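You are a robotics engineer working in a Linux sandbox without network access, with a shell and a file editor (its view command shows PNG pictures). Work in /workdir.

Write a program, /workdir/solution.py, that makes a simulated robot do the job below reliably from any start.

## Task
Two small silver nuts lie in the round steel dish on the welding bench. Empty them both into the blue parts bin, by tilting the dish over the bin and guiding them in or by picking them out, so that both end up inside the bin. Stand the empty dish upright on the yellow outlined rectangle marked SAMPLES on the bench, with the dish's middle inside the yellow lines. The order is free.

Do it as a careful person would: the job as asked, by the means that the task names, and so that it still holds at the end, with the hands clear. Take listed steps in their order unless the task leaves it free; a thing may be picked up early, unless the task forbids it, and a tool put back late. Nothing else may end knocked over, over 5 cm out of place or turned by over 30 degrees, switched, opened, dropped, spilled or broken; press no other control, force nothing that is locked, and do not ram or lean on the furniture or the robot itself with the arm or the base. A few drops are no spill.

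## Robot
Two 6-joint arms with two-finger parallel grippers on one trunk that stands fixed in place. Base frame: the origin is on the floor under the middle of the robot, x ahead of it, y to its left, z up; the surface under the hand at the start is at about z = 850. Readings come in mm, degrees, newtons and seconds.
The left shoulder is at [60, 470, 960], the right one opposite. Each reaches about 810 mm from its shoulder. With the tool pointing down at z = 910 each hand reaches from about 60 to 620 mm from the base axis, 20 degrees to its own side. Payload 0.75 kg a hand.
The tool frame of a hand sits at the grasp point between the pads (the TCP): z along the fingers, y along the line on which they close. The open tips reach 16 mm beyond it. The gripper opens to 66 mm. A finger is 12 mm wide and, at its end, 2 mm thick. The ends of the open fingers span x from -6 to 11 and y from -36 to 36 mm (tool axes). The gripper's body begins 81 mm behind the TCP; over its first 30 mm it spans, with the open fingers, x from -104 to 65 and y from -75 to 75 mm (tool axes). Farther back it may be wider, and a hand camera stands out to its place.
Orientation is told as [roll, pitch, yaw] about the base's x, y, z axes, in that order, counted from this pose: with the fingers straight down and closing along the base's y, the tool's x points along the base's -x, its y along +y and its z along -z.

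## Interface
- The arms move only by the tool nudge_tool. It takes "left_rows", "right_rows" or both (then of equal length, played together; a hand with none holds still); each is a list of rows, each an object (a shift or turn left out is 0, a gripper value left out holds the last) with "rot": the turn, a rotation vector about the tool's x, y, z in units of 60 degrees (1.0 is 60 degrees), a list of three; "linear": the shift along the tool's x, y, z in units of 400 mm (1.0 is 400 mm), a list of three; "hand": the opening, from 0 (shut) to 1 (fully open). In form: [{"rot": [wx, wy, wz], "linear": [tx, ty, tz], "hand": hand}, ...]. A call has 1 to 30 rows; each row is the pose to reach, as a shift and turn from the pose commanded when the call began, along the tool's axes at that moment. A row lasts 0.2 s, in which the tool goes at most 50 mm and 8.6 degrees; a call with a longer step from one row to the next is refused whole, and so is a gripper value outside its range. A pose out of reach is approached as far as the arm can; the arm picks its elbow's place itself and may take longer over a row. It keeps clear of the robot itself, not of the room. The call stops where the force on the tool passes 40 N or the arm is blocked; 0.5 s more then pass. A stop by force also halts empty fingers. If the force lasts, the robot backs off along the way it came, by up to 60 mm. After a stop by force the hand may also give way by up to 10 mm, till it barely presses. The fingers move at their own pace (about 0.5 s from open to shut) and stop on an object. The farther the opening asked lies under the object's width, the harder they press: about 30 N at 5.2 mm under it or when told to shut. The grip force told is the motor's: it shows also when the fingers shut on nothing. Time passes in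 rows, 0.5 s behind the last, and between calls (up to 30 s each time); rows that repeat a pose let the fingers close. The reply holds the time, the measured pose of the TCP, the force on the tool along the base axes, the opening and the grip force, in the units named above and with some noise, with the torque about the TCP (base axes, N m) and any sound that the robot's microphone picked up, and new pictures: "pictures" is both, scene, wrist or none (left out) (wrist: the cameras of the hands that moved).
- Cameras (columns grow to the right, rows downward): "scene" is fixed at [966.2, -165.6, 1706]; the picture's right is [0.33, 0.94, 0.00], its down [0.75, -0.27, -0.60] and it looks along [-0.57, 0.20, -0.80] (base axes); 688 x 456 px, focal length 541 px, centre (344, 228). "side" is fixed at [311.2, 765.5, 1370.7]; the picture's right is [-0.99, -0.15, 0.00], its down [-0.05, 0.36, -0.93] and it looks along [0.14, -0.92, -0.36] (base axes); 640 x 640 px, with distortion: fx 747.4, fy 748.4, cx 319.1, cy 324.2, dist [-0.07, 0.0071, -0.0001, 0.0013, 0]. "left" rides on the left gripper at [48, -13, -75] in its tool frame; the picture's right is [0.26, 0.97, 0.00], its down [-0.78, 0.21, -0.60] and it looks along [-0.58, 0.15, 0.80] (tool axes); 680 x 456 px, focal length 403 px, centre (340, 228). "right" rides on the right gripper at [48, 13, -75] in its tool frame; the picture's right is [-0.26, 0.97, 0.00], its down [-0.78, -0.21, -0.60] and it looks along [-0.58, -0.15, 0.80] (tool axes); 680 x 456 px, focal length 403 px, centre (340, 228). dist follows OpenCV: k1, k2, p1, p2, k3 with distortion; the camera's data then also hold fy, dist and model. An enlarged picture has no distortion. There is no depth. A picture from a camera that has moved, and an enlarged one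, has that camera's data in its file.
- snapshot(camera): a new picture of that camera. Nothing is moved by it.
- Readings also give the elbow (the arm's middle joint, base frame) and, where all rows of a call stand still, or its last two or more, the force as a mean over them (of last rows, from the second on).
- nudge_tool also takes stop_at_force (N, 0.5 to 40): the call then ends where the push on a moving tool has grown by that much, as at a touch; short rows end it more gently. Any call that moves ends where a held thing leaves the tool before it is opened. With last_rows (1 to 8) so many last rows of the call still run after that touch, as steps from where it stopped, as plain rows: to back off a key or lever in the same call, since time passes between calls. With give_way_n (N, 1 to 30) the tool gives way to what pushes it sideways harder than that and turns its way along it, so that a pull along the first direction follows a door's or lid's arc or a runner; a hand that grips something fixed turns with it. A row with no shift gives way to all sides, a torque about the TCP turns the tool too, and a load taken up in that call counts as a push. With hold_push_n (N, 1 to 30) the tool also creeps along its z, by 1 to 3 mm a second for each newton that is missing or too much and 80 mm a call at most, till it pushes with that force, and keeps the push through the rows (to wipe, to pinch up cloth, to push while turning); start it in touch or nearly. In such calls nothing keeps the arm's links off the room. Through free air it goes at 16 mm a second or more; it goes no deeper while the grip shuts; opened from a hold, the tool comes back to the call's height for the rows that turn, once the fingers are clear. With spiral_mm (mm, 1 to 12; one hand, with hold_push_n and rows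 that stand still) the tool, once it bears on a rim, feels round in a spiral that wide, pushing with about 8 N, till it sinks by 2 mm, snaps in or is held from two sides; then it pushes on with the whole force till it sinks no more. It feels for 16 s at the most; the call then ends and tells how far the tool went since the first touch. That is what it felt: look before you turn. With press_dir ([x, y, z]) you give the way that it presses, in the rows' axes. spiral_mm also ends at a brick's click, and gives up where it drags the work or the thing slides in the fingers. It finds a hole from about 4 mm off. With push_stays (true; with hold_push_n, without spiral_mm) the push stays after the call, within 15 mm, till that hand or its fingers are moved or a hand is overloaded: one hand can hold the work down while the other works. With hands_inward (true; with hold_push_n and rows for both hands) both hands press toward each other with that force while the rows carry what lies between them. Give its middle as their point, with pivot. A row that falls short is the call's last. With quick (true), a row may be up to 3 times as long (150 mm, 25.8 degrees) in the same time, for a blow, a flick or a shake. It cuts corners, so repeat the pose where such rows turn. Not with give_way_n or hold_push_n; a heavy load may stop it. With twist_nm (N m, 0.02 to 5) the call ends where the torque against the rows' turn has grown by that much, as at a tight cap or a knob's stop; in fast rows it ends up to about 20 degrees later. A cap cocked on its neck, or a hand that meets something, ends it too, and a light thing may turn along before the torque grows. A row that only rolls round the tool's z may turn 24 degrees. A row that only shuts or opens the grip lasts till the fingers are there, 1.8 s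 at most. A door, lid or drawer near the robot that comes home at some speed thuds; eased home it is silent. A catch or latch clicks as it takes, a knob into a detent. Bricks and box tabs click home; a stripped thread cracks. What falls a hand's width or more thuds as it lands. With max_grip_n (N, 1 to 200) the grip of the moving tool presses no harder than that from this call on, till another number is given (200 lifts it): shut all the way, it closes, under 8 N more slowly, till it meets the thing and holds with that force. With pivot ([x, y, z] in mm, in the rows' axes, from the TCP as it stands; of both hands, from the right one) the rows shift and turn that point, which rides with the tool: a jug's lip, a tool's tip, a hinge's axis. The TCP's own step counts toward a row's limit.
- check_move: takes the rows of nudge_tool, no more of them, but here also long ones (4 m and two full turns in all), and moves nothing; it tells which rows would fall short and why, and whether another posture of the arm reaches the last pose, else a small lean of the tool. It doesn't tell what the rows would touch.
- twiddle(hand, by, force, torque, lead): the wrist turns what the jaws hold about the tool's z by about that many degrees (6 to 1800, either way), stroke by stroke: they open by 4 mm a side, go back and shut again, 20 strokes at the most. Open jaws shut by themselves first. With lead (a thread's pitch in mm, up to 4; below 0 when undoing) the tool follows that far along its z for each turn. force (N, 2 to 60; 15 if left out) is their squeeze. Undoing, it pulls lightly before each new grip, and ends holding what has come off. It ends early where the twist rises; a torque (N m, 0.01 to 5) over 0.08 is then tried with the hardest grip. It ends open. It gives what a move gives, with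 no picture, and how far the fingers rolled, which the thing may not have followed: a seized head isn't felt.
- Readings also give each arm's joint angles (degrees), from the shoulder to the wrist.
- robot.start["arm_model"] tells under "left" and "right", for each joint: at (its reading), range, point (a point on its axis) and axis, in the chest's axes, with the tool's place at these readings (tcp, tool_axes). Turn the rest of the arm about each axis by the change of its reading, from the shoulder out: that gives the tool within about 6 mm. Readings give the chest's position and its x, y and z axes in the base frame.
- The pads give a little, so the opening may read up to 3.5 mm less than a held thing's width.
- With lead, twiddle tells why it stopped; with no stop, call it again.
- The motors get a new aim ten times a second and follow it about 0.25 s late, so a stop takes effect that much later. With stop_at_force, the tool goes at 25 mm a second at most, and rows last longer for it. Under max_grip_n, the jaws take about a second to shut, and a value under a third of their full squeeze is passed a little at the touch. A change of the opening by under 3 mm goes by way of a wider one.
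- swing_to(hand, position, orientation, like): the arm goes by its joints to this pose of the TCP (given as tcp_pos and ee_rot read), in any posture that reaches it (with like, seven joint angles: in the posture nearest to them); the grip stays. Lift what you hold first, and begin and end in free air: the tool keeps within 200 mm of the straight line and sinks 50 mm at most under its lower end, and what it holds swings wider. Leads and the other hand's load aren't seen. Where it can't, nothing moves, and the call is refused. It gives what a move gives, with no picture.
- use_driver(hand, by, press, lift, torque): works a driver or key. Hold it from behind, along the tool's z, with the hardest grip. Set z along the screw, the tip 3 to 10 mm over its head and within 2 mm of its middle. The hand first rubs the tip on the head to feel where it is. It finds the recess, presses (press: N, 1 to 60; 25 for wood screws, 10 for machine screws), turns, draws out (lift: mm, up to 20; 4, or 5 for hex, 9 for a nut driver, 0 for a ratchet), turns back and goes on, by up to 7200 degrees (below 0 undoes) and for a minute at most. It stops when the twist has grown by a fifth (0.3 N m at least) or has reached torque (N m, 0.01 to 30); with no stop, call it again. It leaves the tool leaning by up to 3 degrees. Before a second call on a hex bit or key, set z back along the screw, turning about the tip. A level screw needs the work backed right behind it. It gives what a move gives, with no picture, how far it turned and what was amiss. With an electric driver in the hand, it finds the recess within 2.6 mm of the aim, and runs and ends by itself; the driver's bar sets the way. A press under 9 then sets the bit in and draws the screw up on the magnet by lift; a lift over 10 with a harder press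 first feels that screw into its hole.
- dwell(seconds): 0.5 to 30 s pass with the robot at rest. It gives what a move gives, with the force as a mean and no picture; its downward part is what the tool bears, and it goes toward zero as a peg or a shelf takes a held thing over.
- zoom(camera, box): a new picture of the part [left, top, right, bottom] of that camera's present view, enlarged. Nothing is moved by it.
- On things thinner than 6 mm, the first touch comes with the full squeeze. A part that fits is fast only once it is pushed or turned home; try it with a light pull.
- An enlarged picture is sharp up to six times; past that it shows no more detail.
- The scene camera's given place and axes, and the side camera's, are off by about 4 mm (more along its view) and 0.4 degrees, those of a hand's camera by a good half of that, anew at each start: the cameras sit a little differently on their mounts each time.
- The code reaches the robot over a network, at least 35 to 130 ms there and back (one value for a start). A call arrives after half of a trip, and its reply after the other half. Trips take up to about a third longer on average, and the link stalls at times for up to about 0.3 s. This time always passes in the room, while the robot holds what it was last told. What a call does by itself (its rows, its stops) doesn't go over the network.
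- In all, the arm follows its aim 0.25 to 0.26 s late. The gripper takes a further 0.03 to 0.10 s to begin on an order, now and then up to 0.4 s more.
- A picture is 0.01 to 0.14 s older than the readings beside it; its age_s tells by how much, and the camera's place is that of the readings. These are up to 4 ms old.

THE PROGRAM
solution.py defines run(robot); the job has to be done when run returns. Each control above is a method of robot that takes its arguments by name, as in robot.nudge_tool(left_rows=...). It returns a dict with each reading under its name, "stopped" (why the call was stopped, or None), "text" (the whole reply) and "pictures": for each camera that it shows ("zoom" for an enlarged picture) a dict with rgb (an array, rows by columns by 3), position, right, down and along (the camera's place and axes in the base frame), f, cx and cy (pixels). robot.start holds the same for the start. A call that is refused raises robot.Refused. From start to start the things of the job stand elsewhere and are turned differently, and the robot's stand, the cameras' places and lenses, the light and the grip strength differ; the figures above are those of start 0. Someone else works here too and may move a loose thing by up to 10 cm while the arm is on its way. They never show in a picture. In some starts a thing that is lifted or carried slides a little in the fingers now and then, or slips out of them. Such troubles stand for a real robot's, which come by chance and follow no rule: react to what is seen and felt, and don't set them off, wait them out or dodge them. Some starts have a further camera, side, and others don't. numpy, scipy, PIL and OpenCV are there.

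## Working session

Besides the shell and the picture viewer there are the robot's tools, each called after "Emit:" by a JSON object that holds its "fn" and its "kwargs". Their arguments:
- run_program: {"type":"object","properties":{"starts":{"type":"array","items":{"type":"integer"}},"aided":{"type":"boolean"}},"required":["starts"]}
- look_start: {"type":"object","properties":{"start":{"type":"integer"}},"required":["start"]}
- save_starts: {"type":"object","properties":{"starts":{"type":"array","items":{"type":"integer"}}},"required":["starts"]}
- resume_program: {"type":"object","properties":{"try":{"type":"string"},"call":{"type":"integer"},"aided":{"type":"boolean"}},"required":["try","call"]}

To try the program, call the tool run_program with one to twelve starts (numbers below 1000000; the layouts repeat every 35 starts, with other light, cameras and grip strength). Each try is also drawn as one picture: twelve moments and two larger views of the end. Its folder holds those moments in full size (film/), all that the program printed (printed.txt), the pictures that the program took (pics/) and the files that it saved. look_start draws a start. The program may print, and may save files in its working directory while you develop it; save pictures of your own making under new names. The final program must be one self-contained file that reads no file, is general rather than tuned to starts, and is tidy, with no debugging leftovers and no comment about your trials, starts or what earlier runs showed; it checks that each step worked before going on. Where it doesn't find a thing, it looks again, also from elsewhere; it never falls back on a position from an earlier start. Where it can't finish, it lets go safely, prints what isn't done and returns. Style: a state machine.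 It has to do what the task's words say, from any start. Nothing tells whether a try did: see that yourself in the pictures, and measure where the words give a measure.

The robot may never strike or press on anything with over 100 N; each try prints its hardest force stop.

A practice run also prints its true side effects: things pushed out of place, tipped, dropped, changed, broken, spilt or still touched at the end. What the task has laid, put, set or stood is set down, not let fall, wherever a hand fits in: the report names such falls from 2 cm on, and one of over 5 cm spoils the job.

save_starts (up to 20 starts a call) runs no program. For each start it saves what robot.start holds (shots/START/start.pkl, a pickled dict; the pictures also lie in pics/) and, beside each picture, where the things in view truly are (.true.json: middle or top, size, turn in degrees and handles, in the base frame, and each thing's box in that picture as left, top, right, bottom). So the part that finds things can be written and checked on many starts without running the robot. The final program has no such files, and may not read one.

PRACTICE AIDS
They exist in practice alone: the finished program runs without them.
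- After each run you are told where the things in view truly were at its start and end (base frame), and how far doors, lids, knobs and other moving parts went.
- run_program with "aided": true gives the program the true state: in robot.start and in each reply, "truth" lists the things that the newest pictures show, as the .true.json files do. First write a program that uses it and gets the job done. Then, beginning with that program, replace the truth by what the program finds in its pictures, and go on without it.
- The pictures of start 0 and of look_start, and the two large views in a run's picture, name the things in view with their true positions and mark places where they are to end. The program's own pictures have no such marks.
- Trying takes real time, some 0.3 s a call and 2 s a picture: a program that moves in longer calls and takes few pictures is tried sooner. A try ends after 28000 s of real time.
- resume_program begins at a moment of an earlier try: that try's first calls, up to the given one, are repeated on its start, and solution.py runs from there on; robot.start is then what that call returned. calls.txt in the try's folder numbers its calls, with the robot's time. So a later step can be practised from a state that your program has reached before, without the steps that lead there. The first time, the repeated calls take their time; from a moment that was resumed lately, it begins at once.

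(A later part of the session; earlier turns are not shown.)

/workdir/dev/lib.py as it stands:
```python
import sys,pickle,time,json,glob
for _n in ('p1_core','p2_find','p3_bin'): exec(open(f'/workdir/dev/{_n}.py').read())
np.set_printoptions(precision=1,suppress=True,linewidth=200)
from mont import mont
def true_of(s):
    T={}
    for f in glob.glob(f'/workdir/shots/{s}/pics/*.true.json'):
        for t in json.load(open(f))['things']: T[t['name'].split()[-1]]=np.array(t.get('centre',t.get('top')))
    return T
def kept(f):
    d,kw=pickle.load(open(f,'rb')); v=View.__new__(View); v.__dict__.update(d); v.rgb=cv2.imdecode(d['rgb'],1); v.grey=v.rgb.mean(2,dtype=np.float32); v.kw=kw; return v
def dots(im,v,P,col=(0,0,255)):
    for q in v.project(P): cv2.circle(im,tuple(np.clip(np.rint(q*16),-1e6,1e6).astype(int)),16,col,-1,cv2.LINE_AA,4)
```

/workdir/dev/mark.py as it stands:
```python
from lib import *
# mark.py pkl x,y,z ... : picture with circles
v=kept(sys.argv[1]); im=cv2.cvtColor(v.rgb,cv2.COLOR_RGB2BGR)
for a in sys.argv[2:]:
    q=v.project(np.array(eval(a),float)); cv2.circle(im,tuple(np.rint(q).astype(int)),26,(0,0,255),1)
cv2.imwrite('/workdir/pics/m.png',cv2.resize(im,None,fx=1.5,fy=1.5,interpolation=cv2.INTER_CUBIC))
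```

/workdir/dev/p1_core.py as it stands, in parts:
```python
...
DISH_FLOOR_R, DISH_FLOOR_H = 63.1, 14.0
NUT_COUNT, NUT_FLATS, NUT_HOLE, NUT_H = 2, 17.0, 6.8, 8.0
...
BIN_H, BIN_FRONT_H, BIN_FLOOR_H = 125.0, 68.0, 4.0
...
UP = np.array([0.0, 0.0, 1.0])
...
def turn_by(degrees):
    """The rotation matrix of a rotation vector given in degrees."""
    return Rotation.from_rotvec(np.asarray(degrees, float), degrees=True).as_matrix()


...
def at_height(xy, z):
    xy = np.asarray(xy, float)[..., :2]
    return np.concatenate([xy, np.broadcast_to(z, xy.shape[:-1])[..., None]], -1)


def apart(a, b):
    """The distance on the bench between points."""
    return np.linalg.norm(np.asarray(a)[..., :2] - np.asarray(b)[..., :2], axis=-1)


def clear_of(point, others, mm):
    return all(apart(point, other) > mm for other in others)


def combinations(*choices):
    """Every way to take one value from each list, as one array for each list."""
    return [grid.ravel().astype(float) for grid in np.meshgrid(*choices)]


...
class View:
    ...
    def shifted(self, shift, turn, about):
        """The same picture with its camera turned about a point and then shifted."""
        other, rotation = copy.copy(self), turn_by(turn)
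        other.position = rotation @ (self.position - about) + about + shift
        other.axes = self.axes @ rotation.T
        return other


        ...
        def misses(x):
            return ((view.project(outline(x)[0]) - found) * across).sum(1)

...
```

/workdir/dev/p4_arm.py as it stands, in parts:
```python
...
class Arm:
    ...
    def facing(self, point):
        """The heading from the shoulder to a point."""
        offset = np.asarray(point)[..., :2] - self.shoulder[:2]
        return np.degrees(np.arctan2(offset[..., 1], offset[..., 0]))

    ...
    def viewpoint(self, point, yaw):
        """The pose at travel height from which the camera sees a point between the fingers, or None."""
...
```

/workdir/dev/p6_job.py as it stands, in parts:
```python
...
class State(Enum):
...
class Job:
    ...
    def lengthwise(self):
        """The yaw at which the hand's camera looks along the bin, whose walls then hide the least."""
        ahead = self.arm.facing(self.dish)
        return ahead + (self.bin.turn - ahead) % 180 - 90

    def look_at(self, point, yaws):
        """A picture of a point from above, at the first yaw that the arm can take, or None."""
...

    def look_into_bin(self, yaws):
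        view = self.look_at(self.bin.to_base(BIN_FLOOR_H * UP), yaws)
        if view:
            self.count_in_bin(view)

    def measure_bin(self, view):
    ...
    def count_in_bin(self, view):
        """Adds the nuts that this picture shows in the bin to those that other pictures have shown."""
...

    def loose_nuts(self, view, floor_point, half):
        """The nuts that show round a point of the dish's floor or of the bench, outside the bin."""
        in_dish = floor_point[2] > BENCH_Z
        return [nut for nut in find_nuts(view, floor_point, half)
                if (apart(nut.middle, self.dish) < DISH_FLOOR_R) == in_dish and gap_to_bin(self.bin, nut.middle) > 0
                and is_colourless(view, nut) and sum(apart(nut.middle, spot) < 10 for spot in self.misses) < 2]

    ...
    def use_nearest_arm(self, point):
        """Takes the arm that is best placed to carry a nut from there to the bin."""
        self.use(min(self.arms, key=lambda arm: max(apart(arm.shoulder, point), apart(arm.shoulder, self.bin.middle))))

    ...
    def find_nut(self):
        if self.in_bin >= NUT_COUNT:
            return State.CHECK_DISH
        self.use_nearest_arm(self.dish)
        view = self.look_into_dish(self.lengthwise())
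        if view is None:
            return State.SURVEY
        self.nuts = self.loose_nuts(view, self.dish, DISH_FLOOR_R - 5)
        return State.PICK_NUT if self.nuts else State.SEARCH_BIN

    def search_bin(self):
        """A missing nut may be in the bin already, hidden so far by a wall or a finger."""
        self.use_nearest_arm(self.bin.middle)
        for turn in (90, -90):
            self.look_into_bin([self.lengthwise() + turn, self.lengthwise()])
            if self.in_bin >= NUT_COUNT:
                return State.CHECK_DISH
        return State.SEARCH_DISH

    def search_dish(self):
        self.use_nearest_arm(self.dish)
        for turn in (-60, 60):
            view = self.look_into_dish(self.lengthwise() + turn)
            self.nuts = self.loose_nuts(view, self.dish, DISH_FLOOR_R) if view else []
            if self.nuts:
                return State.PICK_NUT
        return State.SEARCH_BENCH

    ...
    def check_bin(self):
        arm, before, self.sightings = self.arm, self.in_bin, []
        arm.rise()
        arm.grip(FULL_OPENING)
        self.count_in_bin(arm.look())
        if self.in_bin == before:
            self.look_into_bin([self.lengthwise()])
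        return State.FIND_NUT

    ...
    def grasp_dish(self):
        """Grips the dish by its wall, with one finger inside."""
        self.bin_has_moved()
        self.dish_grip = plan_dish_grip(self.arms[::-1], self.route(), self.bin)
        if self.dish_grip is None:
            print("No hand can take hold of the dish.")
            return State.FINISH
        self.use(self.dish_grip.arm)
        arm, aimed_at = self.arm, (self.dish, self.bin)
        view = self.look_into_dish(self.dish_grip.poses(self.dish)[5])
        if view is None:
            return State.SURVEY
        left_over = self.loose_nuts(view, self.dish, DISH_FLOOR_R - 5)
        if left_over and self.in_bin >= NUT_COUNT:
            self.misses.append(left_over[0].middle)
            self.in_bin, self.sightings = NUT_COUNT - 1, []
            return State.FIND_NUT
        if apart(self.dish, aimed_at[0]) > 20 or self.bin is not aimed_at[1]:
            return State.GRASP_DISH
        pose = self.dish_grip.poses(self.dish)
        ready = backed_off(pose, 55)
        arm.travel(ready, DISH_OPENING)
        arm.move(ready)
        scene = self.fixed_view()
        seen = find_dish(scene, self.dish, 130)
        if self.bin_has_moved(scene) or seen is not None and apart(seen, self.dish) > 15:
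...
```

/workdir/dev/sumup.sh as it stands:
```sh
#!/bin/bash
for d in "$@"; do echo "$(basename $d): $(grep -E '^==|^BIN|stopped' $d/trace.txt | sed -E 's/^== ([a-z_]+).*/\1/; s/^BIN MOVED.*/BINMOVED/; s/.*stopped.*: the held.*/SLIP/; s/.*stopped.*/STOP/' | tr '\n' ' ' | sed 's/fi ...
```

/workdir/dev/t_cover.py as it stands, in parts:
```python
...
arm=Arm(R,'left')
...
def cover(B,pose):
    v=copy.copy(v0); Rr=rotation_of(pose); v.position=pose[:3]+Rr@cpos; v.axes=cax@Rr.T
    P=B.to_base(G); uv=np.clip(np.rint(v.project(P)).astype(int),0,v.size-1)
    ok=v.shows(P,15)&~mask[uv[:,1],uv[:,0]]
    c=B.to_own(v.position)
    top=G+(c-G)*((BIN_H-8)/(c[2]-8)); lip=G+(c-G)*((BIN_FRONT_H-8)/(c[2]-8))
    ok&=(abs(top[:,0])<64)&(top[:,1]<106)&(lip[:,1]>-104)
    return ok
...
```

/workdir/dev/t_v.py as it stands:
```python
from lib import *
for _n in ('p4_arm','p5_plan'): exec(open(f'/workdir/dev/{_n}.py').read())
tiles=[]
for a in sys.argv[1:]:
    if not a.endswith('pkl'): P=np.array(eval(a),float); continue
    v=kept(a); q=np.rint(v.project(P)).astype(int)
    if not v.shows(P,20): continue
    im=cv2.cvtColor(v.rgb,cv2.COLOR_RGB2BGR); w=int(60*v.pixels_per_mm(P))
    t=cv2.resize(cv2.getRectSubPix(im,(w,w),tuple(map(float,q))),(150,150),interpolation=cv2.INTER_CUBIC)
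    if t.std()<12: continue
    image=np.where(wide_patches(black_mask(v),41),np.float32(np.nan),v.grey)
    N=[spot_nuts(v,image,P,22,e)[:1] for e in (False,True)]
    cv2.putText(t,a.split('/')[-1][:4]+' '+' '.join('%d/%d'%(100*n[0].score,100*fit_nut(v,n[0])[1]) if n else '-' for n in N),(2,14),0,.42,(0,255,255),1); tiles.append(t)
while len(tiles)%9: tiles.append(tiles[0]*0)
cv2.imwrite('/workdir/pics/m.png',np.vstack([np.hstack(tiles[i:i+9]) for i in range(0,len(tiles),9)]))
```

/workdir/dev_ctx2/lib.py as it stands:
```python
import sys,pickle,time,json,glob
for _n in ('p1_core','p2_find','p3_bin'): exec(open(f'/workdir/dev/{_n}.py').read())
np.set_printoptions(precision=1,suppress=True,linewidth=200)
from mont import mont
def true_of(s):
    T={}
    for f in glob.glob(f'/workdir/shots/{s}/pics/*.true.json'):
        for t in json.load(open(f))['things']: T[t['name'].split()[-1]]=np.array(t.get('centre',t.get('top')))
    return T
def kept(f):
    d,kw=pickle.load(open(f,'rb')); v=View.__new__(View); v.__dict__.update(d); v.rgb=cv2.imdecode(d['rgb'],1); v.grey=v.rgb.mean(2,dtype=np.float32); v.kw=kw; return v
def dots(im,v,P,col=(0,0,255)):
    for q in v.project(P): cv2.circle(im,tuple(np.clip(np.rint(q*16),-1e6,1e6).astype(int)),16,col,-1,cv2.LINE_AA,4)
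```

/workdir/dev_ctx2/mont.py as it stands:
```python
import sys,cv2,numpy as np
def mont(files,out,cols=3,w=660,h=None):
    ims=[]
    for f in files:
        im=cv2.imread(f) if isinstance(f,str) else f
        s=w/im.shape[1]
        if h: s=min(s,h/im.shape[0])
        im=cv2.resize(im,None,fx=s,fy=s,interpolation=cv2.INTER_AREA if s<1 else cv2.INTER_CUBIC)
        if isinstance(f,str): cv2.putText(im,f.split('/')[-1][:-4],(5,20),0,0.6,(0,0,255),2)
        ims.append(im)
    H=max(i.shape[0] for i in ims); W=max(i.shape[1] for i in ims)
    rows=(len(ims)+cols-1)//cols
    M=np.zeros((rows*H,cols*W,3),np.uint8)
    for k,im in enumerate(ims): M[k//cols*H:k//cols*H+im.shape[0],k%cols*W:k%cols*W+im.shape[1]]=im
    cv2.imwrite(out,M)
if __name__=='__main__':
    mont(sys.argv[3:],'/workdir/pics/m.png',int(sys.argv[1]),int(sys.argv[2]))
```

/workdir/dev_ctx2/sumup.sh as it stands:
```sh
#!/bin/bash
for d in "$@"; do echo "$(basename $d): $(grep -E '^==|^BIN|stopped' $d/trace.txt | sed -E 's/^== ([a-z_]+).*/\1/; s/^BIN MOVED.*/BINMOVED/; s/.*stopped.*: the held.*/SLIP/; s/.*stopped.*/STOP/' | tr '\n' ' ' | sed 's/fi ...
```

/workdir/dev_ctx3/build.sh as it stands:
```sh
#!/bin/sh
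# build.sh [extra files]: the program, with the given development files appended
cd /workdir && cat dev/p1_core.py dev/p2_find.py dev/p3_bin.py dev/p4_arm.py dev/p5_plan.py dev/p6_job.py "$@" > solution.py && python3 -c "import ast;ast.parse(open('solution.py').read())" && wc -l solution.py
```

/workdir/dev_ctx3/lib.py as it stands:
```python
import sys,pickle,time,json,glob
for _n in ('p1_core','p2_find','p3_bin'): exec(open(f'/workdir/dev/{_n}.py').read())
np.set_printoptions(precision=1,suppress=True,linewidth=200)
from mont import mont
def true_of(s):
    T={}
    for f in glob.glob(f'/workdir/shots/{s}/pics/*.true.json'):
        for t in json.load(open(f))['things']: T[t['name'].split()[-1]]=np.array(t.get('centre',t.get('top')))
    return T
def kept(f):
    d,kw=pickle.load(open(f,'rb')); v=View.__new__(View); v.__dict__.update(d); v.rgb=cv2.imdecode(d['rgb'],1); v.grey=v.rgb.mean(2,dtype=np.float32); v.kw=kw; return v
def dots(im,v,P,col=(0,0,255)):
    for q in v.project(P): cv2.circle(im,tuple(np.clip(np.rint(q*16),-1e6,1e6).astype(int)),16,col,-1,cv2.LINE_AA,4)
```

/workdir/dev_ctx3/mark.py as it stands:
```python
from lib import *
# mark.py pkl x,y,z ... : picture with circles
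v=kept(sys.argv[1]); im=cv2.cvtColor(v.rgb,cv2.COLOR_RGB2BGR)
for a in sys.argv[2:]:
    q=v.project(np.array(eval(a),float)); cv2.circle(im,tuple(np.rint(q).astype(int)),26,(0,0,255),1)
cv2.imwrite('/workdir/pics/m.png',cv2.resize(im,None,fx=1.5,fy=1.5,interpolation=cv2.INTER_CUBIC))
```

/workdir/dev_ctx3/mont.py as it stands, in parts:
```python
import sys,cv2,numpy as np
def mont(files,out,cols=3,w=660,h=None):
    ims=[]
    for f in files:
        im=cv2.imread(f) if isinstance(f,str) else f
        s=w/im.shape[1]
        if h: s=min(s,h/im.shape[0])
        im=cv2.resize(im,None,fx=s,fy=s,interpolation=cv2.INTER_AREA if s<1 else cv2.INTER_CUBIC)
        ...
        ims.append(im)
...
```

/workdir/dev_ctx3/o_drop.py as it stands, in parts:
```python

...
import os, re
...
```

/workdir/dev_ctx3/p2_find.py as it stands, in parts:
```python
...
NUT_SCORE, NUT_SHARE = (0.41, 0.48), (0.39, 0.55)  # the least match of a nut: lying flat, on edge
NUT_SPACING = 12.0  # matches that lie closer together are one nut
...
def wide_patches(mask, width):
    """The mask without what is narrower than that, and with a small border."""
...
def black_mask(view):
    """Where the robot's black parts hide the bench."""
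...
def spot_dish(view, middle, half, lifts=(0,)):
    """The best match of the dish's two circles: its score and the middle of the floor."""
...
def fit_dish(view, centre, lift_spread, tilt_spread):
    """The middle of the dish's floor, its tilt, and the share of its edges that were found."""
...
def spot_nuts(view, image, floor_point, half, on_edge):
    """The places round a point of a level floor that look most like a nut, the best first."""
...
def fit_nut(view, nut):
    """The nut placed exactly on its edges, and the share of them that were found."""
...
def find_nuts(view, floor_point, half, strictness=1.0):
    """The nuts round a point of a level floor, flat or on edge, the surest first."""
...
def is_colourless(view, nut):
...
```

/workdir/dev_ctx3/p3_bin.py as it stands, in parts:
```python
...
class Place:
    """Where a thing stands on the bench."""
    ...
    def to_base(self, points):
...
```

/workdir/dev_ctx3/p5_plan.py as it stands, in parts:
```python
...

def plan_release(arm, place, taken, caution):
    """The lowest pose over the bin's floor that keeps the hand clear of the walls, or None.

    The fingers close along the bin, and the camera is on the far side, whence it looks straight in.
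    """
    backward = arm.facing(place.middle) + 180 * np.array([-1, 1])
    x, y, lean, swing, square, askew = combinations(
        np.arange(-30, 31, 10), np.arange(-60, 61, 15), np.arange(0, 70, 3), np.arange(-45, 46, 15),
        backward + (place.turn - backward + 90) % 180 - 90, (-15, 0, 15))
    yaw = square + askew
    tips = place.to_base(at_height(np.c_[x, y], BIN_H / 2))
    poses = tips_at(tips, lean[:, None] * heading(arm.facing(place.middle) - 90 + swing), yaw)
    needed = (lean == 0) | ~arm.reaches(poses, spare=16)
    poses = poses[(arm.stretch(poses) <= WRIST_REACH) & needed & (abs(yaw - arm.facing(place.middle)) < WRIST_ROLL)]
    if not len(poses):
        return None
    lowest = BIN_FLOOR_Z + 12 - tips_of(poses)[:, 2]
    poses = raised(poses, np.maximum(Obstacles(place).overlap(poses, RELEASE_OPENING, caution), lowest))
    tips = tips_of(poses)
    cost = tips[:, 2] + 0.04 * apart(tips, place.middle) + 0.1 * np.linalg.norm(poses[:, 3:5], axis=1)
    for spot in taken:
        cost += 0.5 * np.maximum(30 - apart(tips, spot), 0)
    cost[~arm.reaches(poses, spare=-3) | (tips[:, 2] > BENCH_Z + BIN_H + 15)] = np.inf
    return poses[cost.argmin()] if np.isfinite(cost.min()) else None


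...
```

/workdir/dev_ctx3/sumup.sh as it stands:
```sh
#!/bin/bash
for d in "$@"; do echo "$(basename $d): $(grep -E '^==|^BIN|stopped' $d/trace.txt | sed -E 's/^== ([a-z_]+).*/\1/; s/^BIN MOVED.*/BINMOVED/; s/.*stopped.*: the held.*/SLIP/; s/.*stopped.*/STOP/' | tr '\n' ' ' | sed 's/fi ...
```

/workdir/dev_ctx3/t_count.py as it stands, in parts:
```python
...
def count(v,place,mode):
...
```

```bash
cd /workdir/dev; cat > t_cover2.py <<'EOF'
from t_cover import *
for b in ((570,50),(570,100),(570,150),(620,100),(620,150),(620,20),(570,-30)):
    B=Place(np.array(b,float),0.); out=[]
    for seq in ([(-180,0,55),(-180,0,-55),(-180,0,0),(-90,0,0)],[(-180,0,55),(-180,0,-55),(-180,40,0),(-90,0,0)],[(-180,20,55),(-180,20,-55),(-180,-20,0),(-90,0,0)],[(-180,30,50),(-180,30,-50),(-90,0,0)]):
        acc=np.zeros(len(G),bool); r=[]
        for yaw,x,y in seq:
            p=arm.viewpoint(B.to_base([x,y,4]),yaw)
            if p is not None: acc|=cover(B,p)
            r.append(round(100*acc.mean()))
        out.append(r)
    print(b,out)
EOF
python3 t_cover2.py
```

```text
(570, 50) [[77, 90, 96, 96], [77, 90, 95, 95], [75, 90, 97, 97], [77, 88, 88]]
(570, 100) [[81, 95, 96, 96], [81, 95, 97, 97], [79, 95, 97, 97], [84, 94, 94]]
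(570, 150) [[89, 100, 100, 100], [89, 100, 100, 100], [78, 95, 97, 97], [87, 100, 100]]
(620, 100) [[74, 90, 95, 95], [74, 90, 97, 97], [72, 90, 96, 96], [76, 88, 88]]
(620, 150) [[81, 96, 97, 97], [81, 96, 97, 97], [78, 95, 97, 97], [80, 94, 94]]
(620, 20) [[70, 85, 90, 90], [70, 85, 90, 90], [71, 84, 95, 95], [73, 80, 80]]
(570, -30) [[72, 83, 88, 88], [72, 83, 88, 88], [66, 77, 86, 86], [67, 78, 78]]
```

```bash
cd /workdir/dev; python3 - <<'EOF'
p=open('p6_job.py').read()
def rep(s,a,b):
    assert s.count(a)==1,a
    return s.replace(a,b)
p=rep(p,'''    def look_into_bin(self, yaws):
        view = self.look_at(self.bin.to_base(BIN_FLOOR_H * UP), yaws)
        if view:
            self.count_in_bin(view)
''','''    def look_into_bin(self, expected):
        """Looks at one part of the bin's floor after another till so many nuts have shown."""
        for y in (55, -55, 0):
            if self.in_bin < expected:
                view = self.look_at(self.bin.to_base([0, y, BIN_FLOOR_H]),
                                    [*yaws_over_bin(self.arm, self.bin), self.lengthwise()])
                if view:
                    self.count_in_bin(view)
''')
p=rep(p,'''        for turn in (90, -90):
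            self.look_into_bin([self.lengthwise() + turn, self.lengthwise()])
            if self.in_bin >= NUT_COUNT:
                return State.CHECK_DISH
        return State.SEARCH_DISH
''','''        self.look_into_bin(NUT_COUNT)
        return State.CHECK_DISH if self.in_bin >= NUT_COUNT else State.SEARCH_DISH
''')
p=rep(p,'''        arm, before, self.sightings = self.arm, self.in_bin, []
''','''        arm, expected, self.sightings = self.arm, self.in_bin + 1, []
''')
p=rep(p,'''        if self.in_bin == before:
            self.look_into_bin([self.lengthwise()])
''','''        self.look_into_bin(expected)
''')
open('p6_job.py','w').write(p)
q=open('p5_plan.py').read()
q=rep(q,'''def plan_release(arm, place, taken, caution):
    """The lowest pose over the bin's floor that keeps the hand clear of the walls, or None.

    The fingers close along the bin, and the camera is on the far side, whence it looks straight in.
    """
    backward = arm.facing(place.middle) + 180 * np.array([-1, 1])
    x, y''','''def yaws_over_bin(arm, place):
    """The yaws at which the fingers close along the bin and the camera, on the far side, looks straight in."""
    backward = arm.facing(place.middle) + 180 * np.array([-1, 1])
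    return backward + (place.turn - backward + 90) % 180 - 90


def plan_release(arm, place, taken, caution):
    """The lowest pose over the bin's floor that keeps the hand clear of the walls, or None."""
    x, y''')
q=rep(q,"        backward + (place.turn - backward + 90) % 180 - 90, (-15, 0, 15))","        yaws_over_bin(arm, place), (-15, 0, 15))")
open('p5_plan.py','w').write(q)
EOF
cd /workdir; dev/build.sh dev/hooks.py dev/o_drop.py
```

```text
1378 solution.py
```

Emit:
{"fn": "run_program", "kwargs": {"starts": [9,3,2,4,14,15], "aided": true}}

```text
start 9: the program ran to its end; ended at 179 s after 124 calls; force stops 0; side effects: none; picture: runs/018_start9/film.png
truly, at the start (base frame, mm): M10 nut middle [390.0, 80.0, 868.0], turned -90.0 degrees; parts bin middle [570.0, 100.0, 912.0], turned 0.0 degrees; M10 nut middle [390.0, 35.0, 868.0], turned -90.0 degrees; steel parts dish middle [390.0, 60.0, 871.0], turned -90.0 degrees; yellow marked square top [530.0, -160.0, 850.0], turned -90.0 degrees; marker pen middle [575.0, 325.0, 859.0], turned -88.0 degrees
truly, at the end (base frame, mm): M10 nut middle [581.0, 145.0, 858.0], turned -49.0 degrees; parts bin middle [570.0, 100.0, 912.0], turned 0.0 degrees; M10 nut middle [573.0, 171.0, 862.0], turned -158.0 degrees; steel parts dish middle [519.0, -151.0, 871.0], turned -102.0 degrees; yellow marked square top [530.0, -160.0, 850.0], turned -90.0 degrees; marker pen middle [575.0, 325.0, 859.0], turned -88.0 degrees
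truly, parts that move: brush start button slides from 0 (shut) to 4 (open) mm: -0 at the start, -0 to -0 on the way, -0 at the end
DELIVER_NUT was interrupted: the held thing left the tool
Done: both nuts are in the bin and the dish stands on the yellow rectangle.

start 3: the program ran to its end; ended at 273 s after 170 calls; force stops 0; side effects: none; picture: runs/018_start3/film.png
truly, at the start (base frame, mm): M10 nut middle [440.0, 80.0, 868.0], turned -90.0 degrees; parts bin middle [620.0, 100.0, 912.0], turned 0.0 degrees; M10 nut middle [440.0, 35.0, 868.0], turned -90.0 degrees; steel parts dish middle [440.0, 60.0, 871.0], turned -90.0 degrees; yellow marked square top [580.0, -160.0, 850.0], turned -90.0 degrees
truly, at the end (base frame, mm): M10 nut middle [630.0, 146.0, 862.0], turned -95.0 degrees; parts bin middle [620.0, 100.0, 912.0], turned 0.0 degrees; M10 nut middle [679.0, 129.0, 862.0], turned 67.0 degrees; steel parts dish middle [589.0, -165.0, 871.0], turned -116.0 degrees; yellow marked square top [580.0, -160.0, 850.0], turned -90.0 degrees; marker pen middle [625.0, 325.0, 859.0], turned -88.0 degrees
truly, parts that move: brush start button slides from 0 (shut) to 4 (open) mm: -0 at the start, -0 to -0 on the way, -0 at the end
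DELIVER_NUT was interrupted: the held thing left the tool
Done: both nuts are in the bin and the dish stands on the yellow rectangle.

start 2: the program ran to its end; ended at 519 s after 331 calls; force stops 0; side effects: none; picture: runs/018_start2/film.png
truly, at the start (base frame, mm): M10 nut middle [440.0, 130.0, 868.0], turned -90.0 degrees; parts bin middle [620.0, 150.0, 912.0], turned 0.0 degrees; M10 nut middle [440.0, 85.0, 868.0], turned -90.0 degrees; steel parts dish middle [440.0, 110.0, 871.0], turned -90.0 degrees; yellow marked square top [580.0, -110.0, 850.0], turned -90.0 degrees
truly, at the end (base frame, mm): M10 nut middle [537.0, -97.0, 872.0], turned -93.0 degrees; parts bin middle [620.0, 150.0, 912.0], turned 0.0 degrees; M10 nut middle [622.0, 192.0, 858.0], turned 177.0 degrees; steel parts dish middle [586.0, -112.0, 871.0], turned -113.0 degrees; yellow marked square top [580.0, -110.0, 850.0], turned -90.0 degrees; marker pen middle [625.0, 375.0, 859.0], turned -88.0 degrees
truly, parts that move: brush start button slides from 0 (shut) to 4 (open) mm: -0 at the start, -0 to -0 on the way, -0 at the end
DELIVER_NUT was interrupted: the held thing left the tool
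Not done: 1 of the nuts can't be seen in the bin.

start 4: the program ran to its end; ended at 252 s after 161 calls; force stops 0; side effects: none; picture: runs/018_start4/film.png
truly, at the start (base frame, mm): M10 nut middle [390.0, 130.0, 868.0], turned -90.0 degrees; parts bin middle [570.0, 150.0, 912.0], turned 0.0 degrees; M10 nut middle [390.0, 85.0, 868.0], turned -90.0 degrees; steel parts dish middle [390.0, 110.0, 871.0], turned -90.0 degrees; yellow marked square top [530.0, -110.0, 850.0], turned -90.0 degrees
truly, at the end (base frame, mm): M10 nut middle [551.0, 193.0, 858.0], turned 179.0 degrees; parts bin middle [570.0, 150.0, 912.0], turned 0.0 degrees; M10 nut middle [537.0, 152.0, 858.0], turned 89.0 degrees; steel parts dish middle [539.0, -118.0, 871.0], turned -122.0 degrees; yellow marked square top [530.0, -110.0, 850.0], turned -90.0 degrees; marker pen middle [575.0, 375.0, 859.0], turned -88.0 degrees
DELIVER_NUT was interrupted: the held thing left the tool
Done: both nuts are in the bin and the dish stands on the yellow rectangle.

start 14: the program ran to its end; ended at 171 s after 127 calls; force stops 0; side effects: none; picture: runs/018_start14/film.png
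truly, at the start (base frame, mm): M10 nut middle [390.0, 130.0, 868.0], turned -90.0 degrees; parts bin middle [570.0, 150.0, 912.0], turned 0.0 degrees; M10 nut middle [390.0, 85.0, 868.0], turned -90.0 degrees; steel parts dish middle [390.0, 110.0, 871.0], turned -90.0 degrees; yellow marked square top [530.0, -110.0, 850.0], turned -90.0 degrees; marker pen middle [575.0, 375.0, 859.0], turned -88.0 degrees
truly, at the end (base frame, mm): M10 nut middle [541.0, 124.0, 858.0], turned 175.0 degrees; parts bin middle [570.0, 150.0, 912.0], turned 0.0 degrees; M10 nut middle [539.0, 189.0, 862.0], turned 144.0 degrees; steel parts dish middle [534.0, -118.0, 871.0], turned -115.0 degrees; yellow marked square top [530.0, -110.0, 850.0], turned -90.0 degrees; marker pen middle [575.0, 375.0, 859.0], turned -88.0 degrees
truly, parts that move: brush start button slides from 0 (shut) to 4 (open) mm: -0 at the start, -0 to -0 on the way, -0 at the end; line clamp switch turns from -45 (shut) to 45 (open) degrees: -45 at the start, -45 to -45 on the way, -45 at the end
DELIVER_NUT was interrupted: the held thing left the tool
Done: both nuts are in the bin and the dish stands on the yellow rectangle.

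start 15: the program ran to its end; ended at 283 s after 183 calls; force stops 0; side effects: none; picture: runs/018_start15/film.png
truly, at the start (base frame, mm): M10 nut middle [390.0, 80.0, 868.0], turned -90.0 degrees; parts bin middle [570.0, 100.0, 912.0], turned 0.0 degrees; M10 nut middle [390.0, 35.0, 868.0], turned -90.0 degrees; steel parts dish middle [390.0, 60.0, 871.0], turned -90.0 degrees; yellow marked square top [530.0, -160.0, 850.0], turned -90.0 degrees
truly, at the end (base frame, mm): M10 nut middle [514.0, 142.0, 858.0], turned 118.0 degrees; parts bin middle [570.0, 100.0, 912.0], turned 0.0 degrees; M10 nut middle [574.0, 166.0, 862.0], turned -153.0 degrees; steel parts dish middle [526.0, -155.0, 871.0], turned -106.0 degrees; yellow marked square top [530.0, -160.0, 850.0], turned -90.0 degrees; marker pen middle [575.0, 325.0, 859.0], turned -88.0 degrees
truly, parts that move: brush start button slides from 0 (shut) to 4 (open) mm: -0 at the start, -0 to -0 on the way, -0 at the end
DELIVER_NUT was interrupted: the held thing left the tool
Done: both nuts are in the bin and the dish stands on the yellow rectangle.
```

```bash
cd /workdir; dev/sumup.sh runs/018* | cut -c1-400; grep -nE '^==|DROP|find_nuts|plan_pick|stopped|view .* (left|right)' runs/018_start2/trace.txt | awk '/== search_bench/{s=1;print;next} /^[0-9]+:==/{s=0} !s || /Nut/' | cut -c1-160 | sed -n '18,75p'
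```

```text
018_start14: survey NUT find_nut pick_nut recover survey NUT find_nut DISH finish 
018_start15: survey find_nut pick_nut recover survey NUT find_nut search_bin search_dish search_bench pick_nut grasp_dish carry_dish check_dish find_nut search_bin search_dish search_bench pick_nut deliver_nut check_bin find_nut check_dish finish 
018_start2: survey NUT find_nut pick_nut recover survey find_nut search_bin search_dish search_bench DISH find_nut search_bin search_dish pick_nut find_nut search_bin search_dish pick_nut find_nut search_bin search_dish search_bench pick_nut find_nut search_bin search_dish pick_nut find_nut pick_nut find_nut search_bin search_dish pick_nut find_nut pick_nut find_nut search_bin search_dish pick_nut
018_start3: survey find_nut pick_nut recover survey NUT find_nut search_bin search_dish search_bench pick_nut grasp_dish carry_dish check_dish find_nut search_bin search_dish search_bench pick_nut deliver_nut check_bin find_nut check_dish finish 
018_start4: survey NUT find_nut pick_nut recover survey find_nut search_bin search_dish search_bench pick_nut grasp_dish carry_dish check_dish find_nut search_bin search_dish search_bench pick_nut deliver_nut check_bin find_nut check_dish finish 
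018_start9: survey find_nut pick_nut recover survey NUT NUT find_nut DISH finish 
83:== pick_nut in_bin 1 [618.3 189.2 858. ]
84:    plan_pick [436.8 122.7 880.    0.   -0.  -98.6]
87:  view 12 left
91:    find_nuts Nut([439.5 126.1 868. ] -0 0.43)
105:DROP 2 [ 495.8  115.4 1016.6]
108:== recover in_bin 1 [618.3 189.2 858. ]
110:== survey in_bin 1 [618.3 189.2 858. ]
116:== find_nut in_bin 1
118:  view 15 left
127:    find_nuts 
128:== search_bin in_bin 1
130:  view 17 left
134:    find_nuts 
135:    find_nuts Nut([620.1 187.9 858. ] 24 0.85)
137:  view 18 left
141:    find_nuts 
142:    find_nuts 
144:  view 19 left
148:    find_nuts 
149:    find_nuts Nut([618.7 188.4 858. ] 23 0.84)
150:== search_dish in_bin 1 [618.7 188.4 858. ]
152:  view 20 left
161:    find_nuts 
163:  view 22 left
172:    find_nuts 
173:== search_bench in_bin 1 [618.7 188.4 858. ]
185:    find_nuts Nut([622.7 184.9 854. ] 23 0.62)
197:    find_nuts Nut([381.7 110.5 858.5] -4 EDGE 0.76) Nut([386.4  91.3 858.5] 19 EDGE 0.49)
273:    find_nuts Nut([737.1 -82.  858.5] 25 EDGE 0.50)
274:== check_dish in_bin 1 [618.7 188.4 858. ]
279:== grasp_dish in_bin 1 [618.7 188.4 858. ]
286:  view 43 right
295:    find_nuts Nut([382.  100.7 872.5] 22 EDGE 0.62)
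307:== carry_dish in_bin 1 [618.7 188.4 858. ]
343:== check_dish in_bin 1 [618.7 188.4 858. ]
348:== find_nut in_bin 1 [618.7 188.4 858. ]
350:  view 52 left
359:  view 54 left
368:    find_nuts 
369:== search_bin in_bin 1 [618.7 188.4 858. ]
371:  view 56 left
375:    find_nuts 
376:    find_nuts Nut([620.2 189.  858. ] 25 0.87)
378:  view 57 left
382:    find_nuts 
383:    find_nuts 
385:  view 58 left
389:    find_nuts 
390:    find_nuts Nut([620.2 188.7 858. ] 26 0.87)
391:== search_dish in_bin 1 [620.2 188.7 858. ]
393:  view 59 left
402:    find_nuts Nut([537.5 -96.9 872.5] -4 EDGE 0.59) Nut([540.7 -80.4 868. ] 26 0.46) Nut([ 643.2 -136.4  872.5] 16 EDGE 0.52)
403:== pick_nut in_bin 1 [620.2 188.7 858. ]
404:    plan_pick None
405:== find_nut in_bin 1 [620.2 188.7 858. ]
407:  view 61 left
416:    find_nuts Nut([ 564.  -176.4  872.5] 12 EDGE 0.52)
417:== search_bin in_bin 1 [620.2 188.7 858. ]
```

```bash
cd /workdir/dev; python3 t_v.py 382,104,864 ../runs/018_start2/v0{15,20,22}_left* ../runs/018_start2/v043* 537,-97,864 ../runs/018_start2/v0{54,59,61}_left*; cp ../pics/m.png ../pics/m1.png; python3 mark.py ../runs/018_start2/v015_left* 382,104,872
```

```text
(no output)
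```

View /workdir/pics/m1.png

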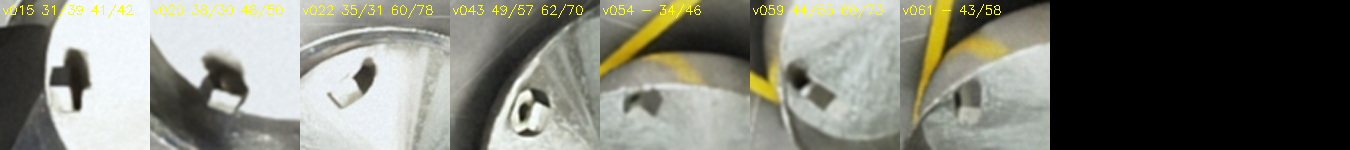

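View /workdir/pics/m.png

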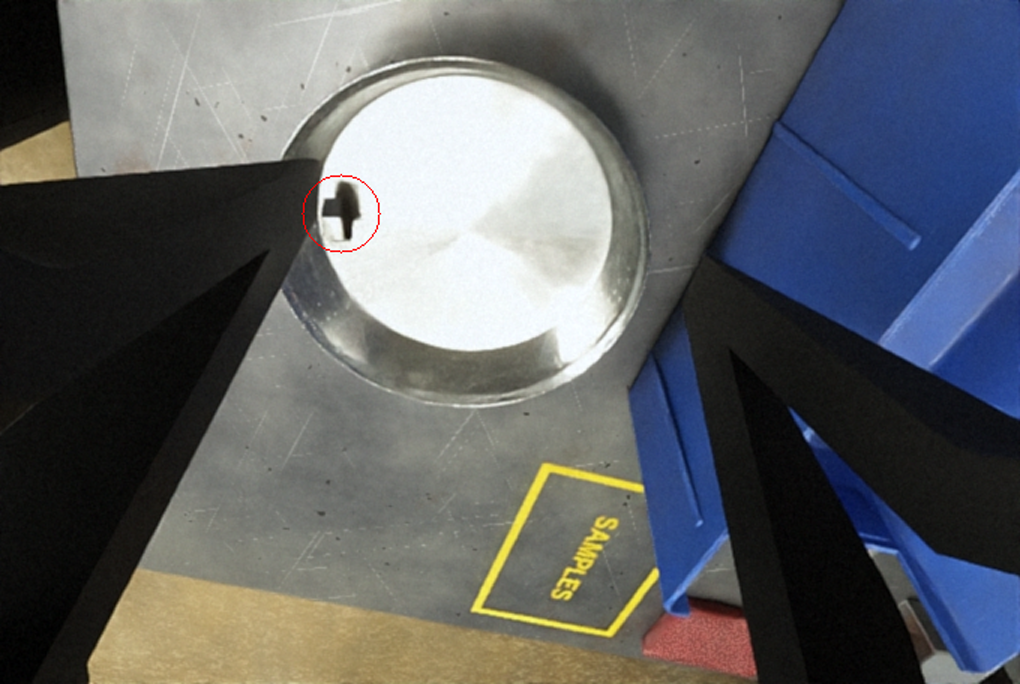

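```bash
cd /workdir/dev; cat > t_dbg.py <<'EOF'
from lib import *
for _n in ('p4_arm','p5_plan'): exec(open(f'/workdir/dev/{_n}.py').read())
for f in sys.argv[1:]:
    v=kept(f); d=v.kw['dish']
    s,seen=spot_dish(v,d,60,range(-12,13,4)); seen,tilt,share=fit_dish(v,seen,10,3)
    hand=v.kw['pose'][:3]; shift=d-(turn_by([*-tilt,0])@(seen-hand)+hand); v=v.shifted(shift,[*-tilt,0],hand)
    image=np.where(wide_patches(black_mask(v),41),np.float32(np.nan),v.grey)
    print(f[-28:],d)
    for e in (False,True):
        print('  ',e,[(np.rint(n.middle[:2]-d[:2]).astype(int).tolist(),round(n.score,2)) for n in spot_nuts(v,image,d,DISH_FLOOR_R,e)])
EOF
python3 t_dbg.py ../runs/018_start2/v0{15,20,22}_left*
```

```text
tart2/v015_left_find_nut.pkl [434.5 105.9 864. ]
   False [([-54, -7], 0.31)]
   True [([-53, -3], 0.57), ([59, -7], 0.3)]
t2/v020_left_search_dish.pkl [434.7 106.  864. ]
   False [([-51, -3], 0.38)]
   True [([-54, -2], 0.4), ([-57, 24], 0.38), ([42, -47], 0.36)]
t2/v022_left_search_dish.pkl [434.8 105.9 864. ]
   False [([-58, 6], 0.38), ([-48, 36], 0.3), ([44, 33], 0.3)]
   True [([28, -18], 0.43), ([43, -17], 0.36), ([28, 46], 0.33), ([46, 42], 0.33), ([-23, 20], 0.32), ([-46, 24], 0.31), ([33, -34], 0.3)]
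```

```bash
cd /workdir/dev; cat > t_dish2.py <<'EOF'
from lib import *
from multiprocessing import Pool
for _n in ('p4_arm','p5_plan'): exec(open(f'/workdir/dev/{_n}.py').read())
def find2(view, floor_point, half, strictness=1.0):
    image = np.where(wide_patches(black_mask(view), 41), np.float32(np.nan), view.grey)
    rough = [nut for on_edge in (False, True) for nut in spot_nuts(view, image, floor_point, half, on_edge)]
    candidates = [nut for near in rough for e in (False,True)
                  for nut in spot_nuts(view, image, at_height(near.middle, near.floor_z), 7, e)]
    nuts = []
    for nut in sorted(candidates, key=lambda nut: NUT_SCORE[nut.on_edge] - nut.score):
        new = clear_of(nut.middle, [other.middle for other in nuts], NUT_SPACING)
        if new and nut.score > strictness * NUT_SCORE[nut.on_edge]:
            nut, share = fit_nut(view, nut)
            if share > strictness * NUT_SHARE[nut.on_edge]:
                nuts.append(nut)
    return nuts
def one(f):
    cv2.setNumThreads(1)
    v=kept(f); d=v.kw['dish']
    s,seen=spot_dish(v,d,60,range(-12,13,4))
    if s<0.2: return f,None
    seen,tilt,share=fit_dish(v,seen,10,3)
    if share<0.55: return f,None
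    hand=v.kw['pose'][:3]; shift=d-(turn_by([*-tilt,0])@(seen-hand)+hand); v=v.shifted(shift,[*-tilt,0],hand)
    out=[];T=[]
    for fn,st in ((find_nuts,1),(find2,1),(find2,.85)):
        t=time.process_time()
        N=[n for n in fn(v,d,DISH_FLOOR_R,st) if apart(n.middle,d)<DISH_FLOOR_R and is_colourless(v,n)]
        T.append(time.process_time()-t)
        out.append(' '.join('%d,%d%s%d'%(*(n.middle[:2]-d[:2]),'E' if n.on_edge else 'f',100*n.score) for n in N))
    return f,out,T
if __name__=='__main__':
    F=[f for p in sys.argv[1:] for f in sorted(glob.glob(p))]
    R=Pool(2).map(one,F); R=[r for r in R if r[1]]
    cnt=lambda s:len(s.split())
    print(len(R),'views; found',[sum(cnt(r[1][k]) for r in R) for k in range(3)],'time',np.mean([r[2] for r in R],0))
    for f,o,_ in R:
        if len({cnt(x) for x in o})>1: print(f[8:-4],' | '.join(o))
EOF
OMP_NUM_THREADS=1 timeout 570 python3 t_dish2.py '../runs/018_start2/v0[0-6]*_left_find_nut*' '../runs/018_start2/v0[0-6]*_left_search_dish*' '../runs/017*/v0[0-4]*_left_search_dish*' '../runs/017*/v0[0-4]*_right_grasp_dish*' '../runs/015*/*_left_find_nut*' '../runs/015*/*_right_grasp_dish*'
```

```text
51 views; found [27, 25, 39] time [0.3 0.4 0.4]
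018_start2/v054_left_find_nut  |  | 11,-38E43
018_start2/v061_left_find_nut  |  | 12,-29E45 6,-8E42
018_start2/v020_left_search_dish  |  | -52,-1E47
018_start2/v022_left_search_dish  |  | 26,-17E44 -56,5f35 -48,37E41
018_start2/v066_left_search_dish -46,18E52 58,-22E49 |  | -47,18E52 58,-22E49
017_start19/v021_left_search_dish  |  | 39,-21E43
017_start25/v021_left_search_dish  |  | 39,-22E41
017_start7/v021_left_search_dish  |  | 28,-17E42
017_start13/v025_right_grasp_dish  |  | 25,-16f36
015_start4/v021_right_grasp_dish  |  | 5,-55E45
```

```bash
cd /workdir/dev; cat >> t_dbg.py <<'EOF'
    for h in (5,8,12,22):
        print('   half',h,[(np.rint(n.middle[:2]-d[:2]).astype(int).tolist(),int(n.turn),round(n.score,2),round(fit_nut(v,n)[1].item(),2)) for n in spot_nuts(v,image,d+[-54,-2,0],h,True)[:2]])
EOF
python3 t_dbg.py ../runs/018_start2/v0{15,20,22}_left* | grep -v '^   [FT]'
```

```text
tart2/v015_left_find_nut.pkl [434.5 105.9 864. ]
   half 5 [([-53, -4], 10, 0.42, 0.43)]
   half 8 [([-52, -4], 10, 0.42, 0.43)]
   half 12 [([-52, -4], 10, 0.42, 0.42)]
   half 22 [([-52, -4], 10, 0.43, 0.43)]
t2/v020_left_search_dish.pkl [434.7 106.  864. ]
   half 5 [([-53, -2], 120, 0.47, 0.48)]
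   half 8 [([-53, -2], 120, 0.47, 0.5)]
   half 12 [([-53, -2], 120, 0.47, 0.5)]
   half 22 [([-52, -2], 120, 0.47, 0.48), ([-69, -12], 120, 0.36, 0.32)]
t2/v022_left_search_dish.pkl [434.8 105.9 864. ]
   half 5 [([-53, -3], 20, 0.6, 0.79)]
   half 8 [([-52, -3], 20, 0.6, 0.79)]
   half 12 [([-52, -3], 20, 0.6, 0.79)]
   half 22 [([-52, -3], 20, 0.6, 0.79), ([-58, 19], 160, 0.33, 0.34)]
```

```bash
cd /workdir/dev; python3 - <<'EOF'
s=open('t_dish2.py').read()
a=s.index("    rough = ["); b=s.index("    nuts = []")
s=s[:a]+'''    count = int(half // 26 + 1)
    offsets = np.transpose(combinations(*[np.linspace(-half, half, 2 * count + 1)[1::2]] * 2))
    rough = [nut for patch in floor_point + at_height(offsets, 0) for on_edge in (False, True)
             for nut in spot_nuts(view, image, patch, 1.42 * half / count, on_edge)
             if apart(nut.middle, floor_point) <= half and nut.score > 0.85 * strictness * NUT_SCORE[on_edge]]
    candidates = [nut for near in rough
                  for nut in spot_nuts(view, image, at_height(near.middle, near.floor_z), 5, near.on_edge)]
'''+s[b:]
s=s.replace("(find2,.85)","(find2,.9)")
open('t_dish2.py','w').write(s)
EOF
OMP_NUM_THREADS=1 timeout 570 python3 t_dish2.py '../runs/018_start2/v0[0-6]*_left_find_nut*' '../runs/018_start2/v0[0-6]*_left_search_dish*' '../runs/017*/v0[0-4]*_left_search_dish*' '../runs/017*/v0[0-4]*_right_grasp_dish*' '../runs/015*/*_left_find_nut*' '../runs/015*/*_right_grasp_dish*'
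```

```text
51 views; found [27, 26, 32] time [0.3 0.6 0.6]
018_start2/v020_left_search_dish  |  | -52,-1E47
018_start2/v022_left_search_dish  | -52,-3E59 | -52,-3E59 26,-17E45
018_start2/v059_left_search_dish -47,18E59 -44,34f46 58,-21E52 | -47,18E59 -43,34f46 | -47,18E59 -43,34f46
018_start2/v066_left_search_dish -46,18E52 58,-22E49 | 58,-22E49 | -46,18E51 58,-22E49 -45,33f40
017_start7/v021_left_search_dish  |  | 28,-17E43
015_start4/v021_right_grasp_dish  |  | 5,-55E45
```

```bash
cd /workdir/dev; python3 - <<'EOF'
def rep(s,a,b):
    assert s.count(a)==1,a
    return s.replace(a,b)
f=open('p2_find.py').read()
f=rep(f,'''    rough = [nut for on_edge in (False, True) for nut in spot_nuts(view, image, floor_point, half, on_edge)]
''','''    count = int(half // 26 + 1)  # patches to a side, each so small that a nut looks alike all over it
    offsets = np.transpose(combinations(*[np.linspace(-half, half, 2 * count + 1)[1::2]] * 2))
    rough = [nut for patch in floor_point + at_height(offsets, 0) for on_edge in (False, True)
             for nut in spot_nuts(view, image, patch, 1.42 * half / count, on_edge)
             if apart(nut.middle, floor_point) <= half and nut.score > 0.85 * strictness * NUT_SCORE[on_edge]]
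''')
open('p2_find.py','w').write(f)
p=open('p6_job.py').read()
p=rep(p,"def loose_nuts(self, view, floor_point, half):","def loose_nuts(self, view, floor_point, half, strictness=1.0):")
p=rep(p,"return [nut for nut in find_nuts(view, floor_point, half)\n","return [nut for nut in find_nuts(view, floor_point, half, strictness)\n")
p=rep(p,"self.loose_nuts(view, self.dish, DISH_FLOOR_R) if view","self.loose_nuts(view, self.dish, DISH_FLOOR_R, strictness=0.9) if view")
p=rep(p,'''        left_over = self.loose_nuts(view, self.dish, DISH_FLOOR_R - 5)
        if left_over and self.in_bin >= NUT_COUNT:
            self.misses.append(left_over[0].middle)
            self.in_bin, self.sightings = NUT_COUNT - 1, []
            return State.FIND_NUT
''','''        self.nuts = self.loose_nuts(view, self.dish, DISH_FLOOR_R - 5)
        if self.nuts:
            self.in_bin, self.sightings = min(self.in_bin, NUT_COUNT - 1), []
            self.use_nearest_arm(self.dish)
            return State.PICK_NUT
''')
p=rep(p,'"""Grips the dish by its wall, with one finger inside."""','"""Sees that the dish is empty, and grips it by its wall with one finger inside."""')
open('p6_job.py','w').write(p)
EOF
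cd /workdir; dev/build.sh dev/hooks.py dev/o_drop.py
```

```text
1382 solution.py
```

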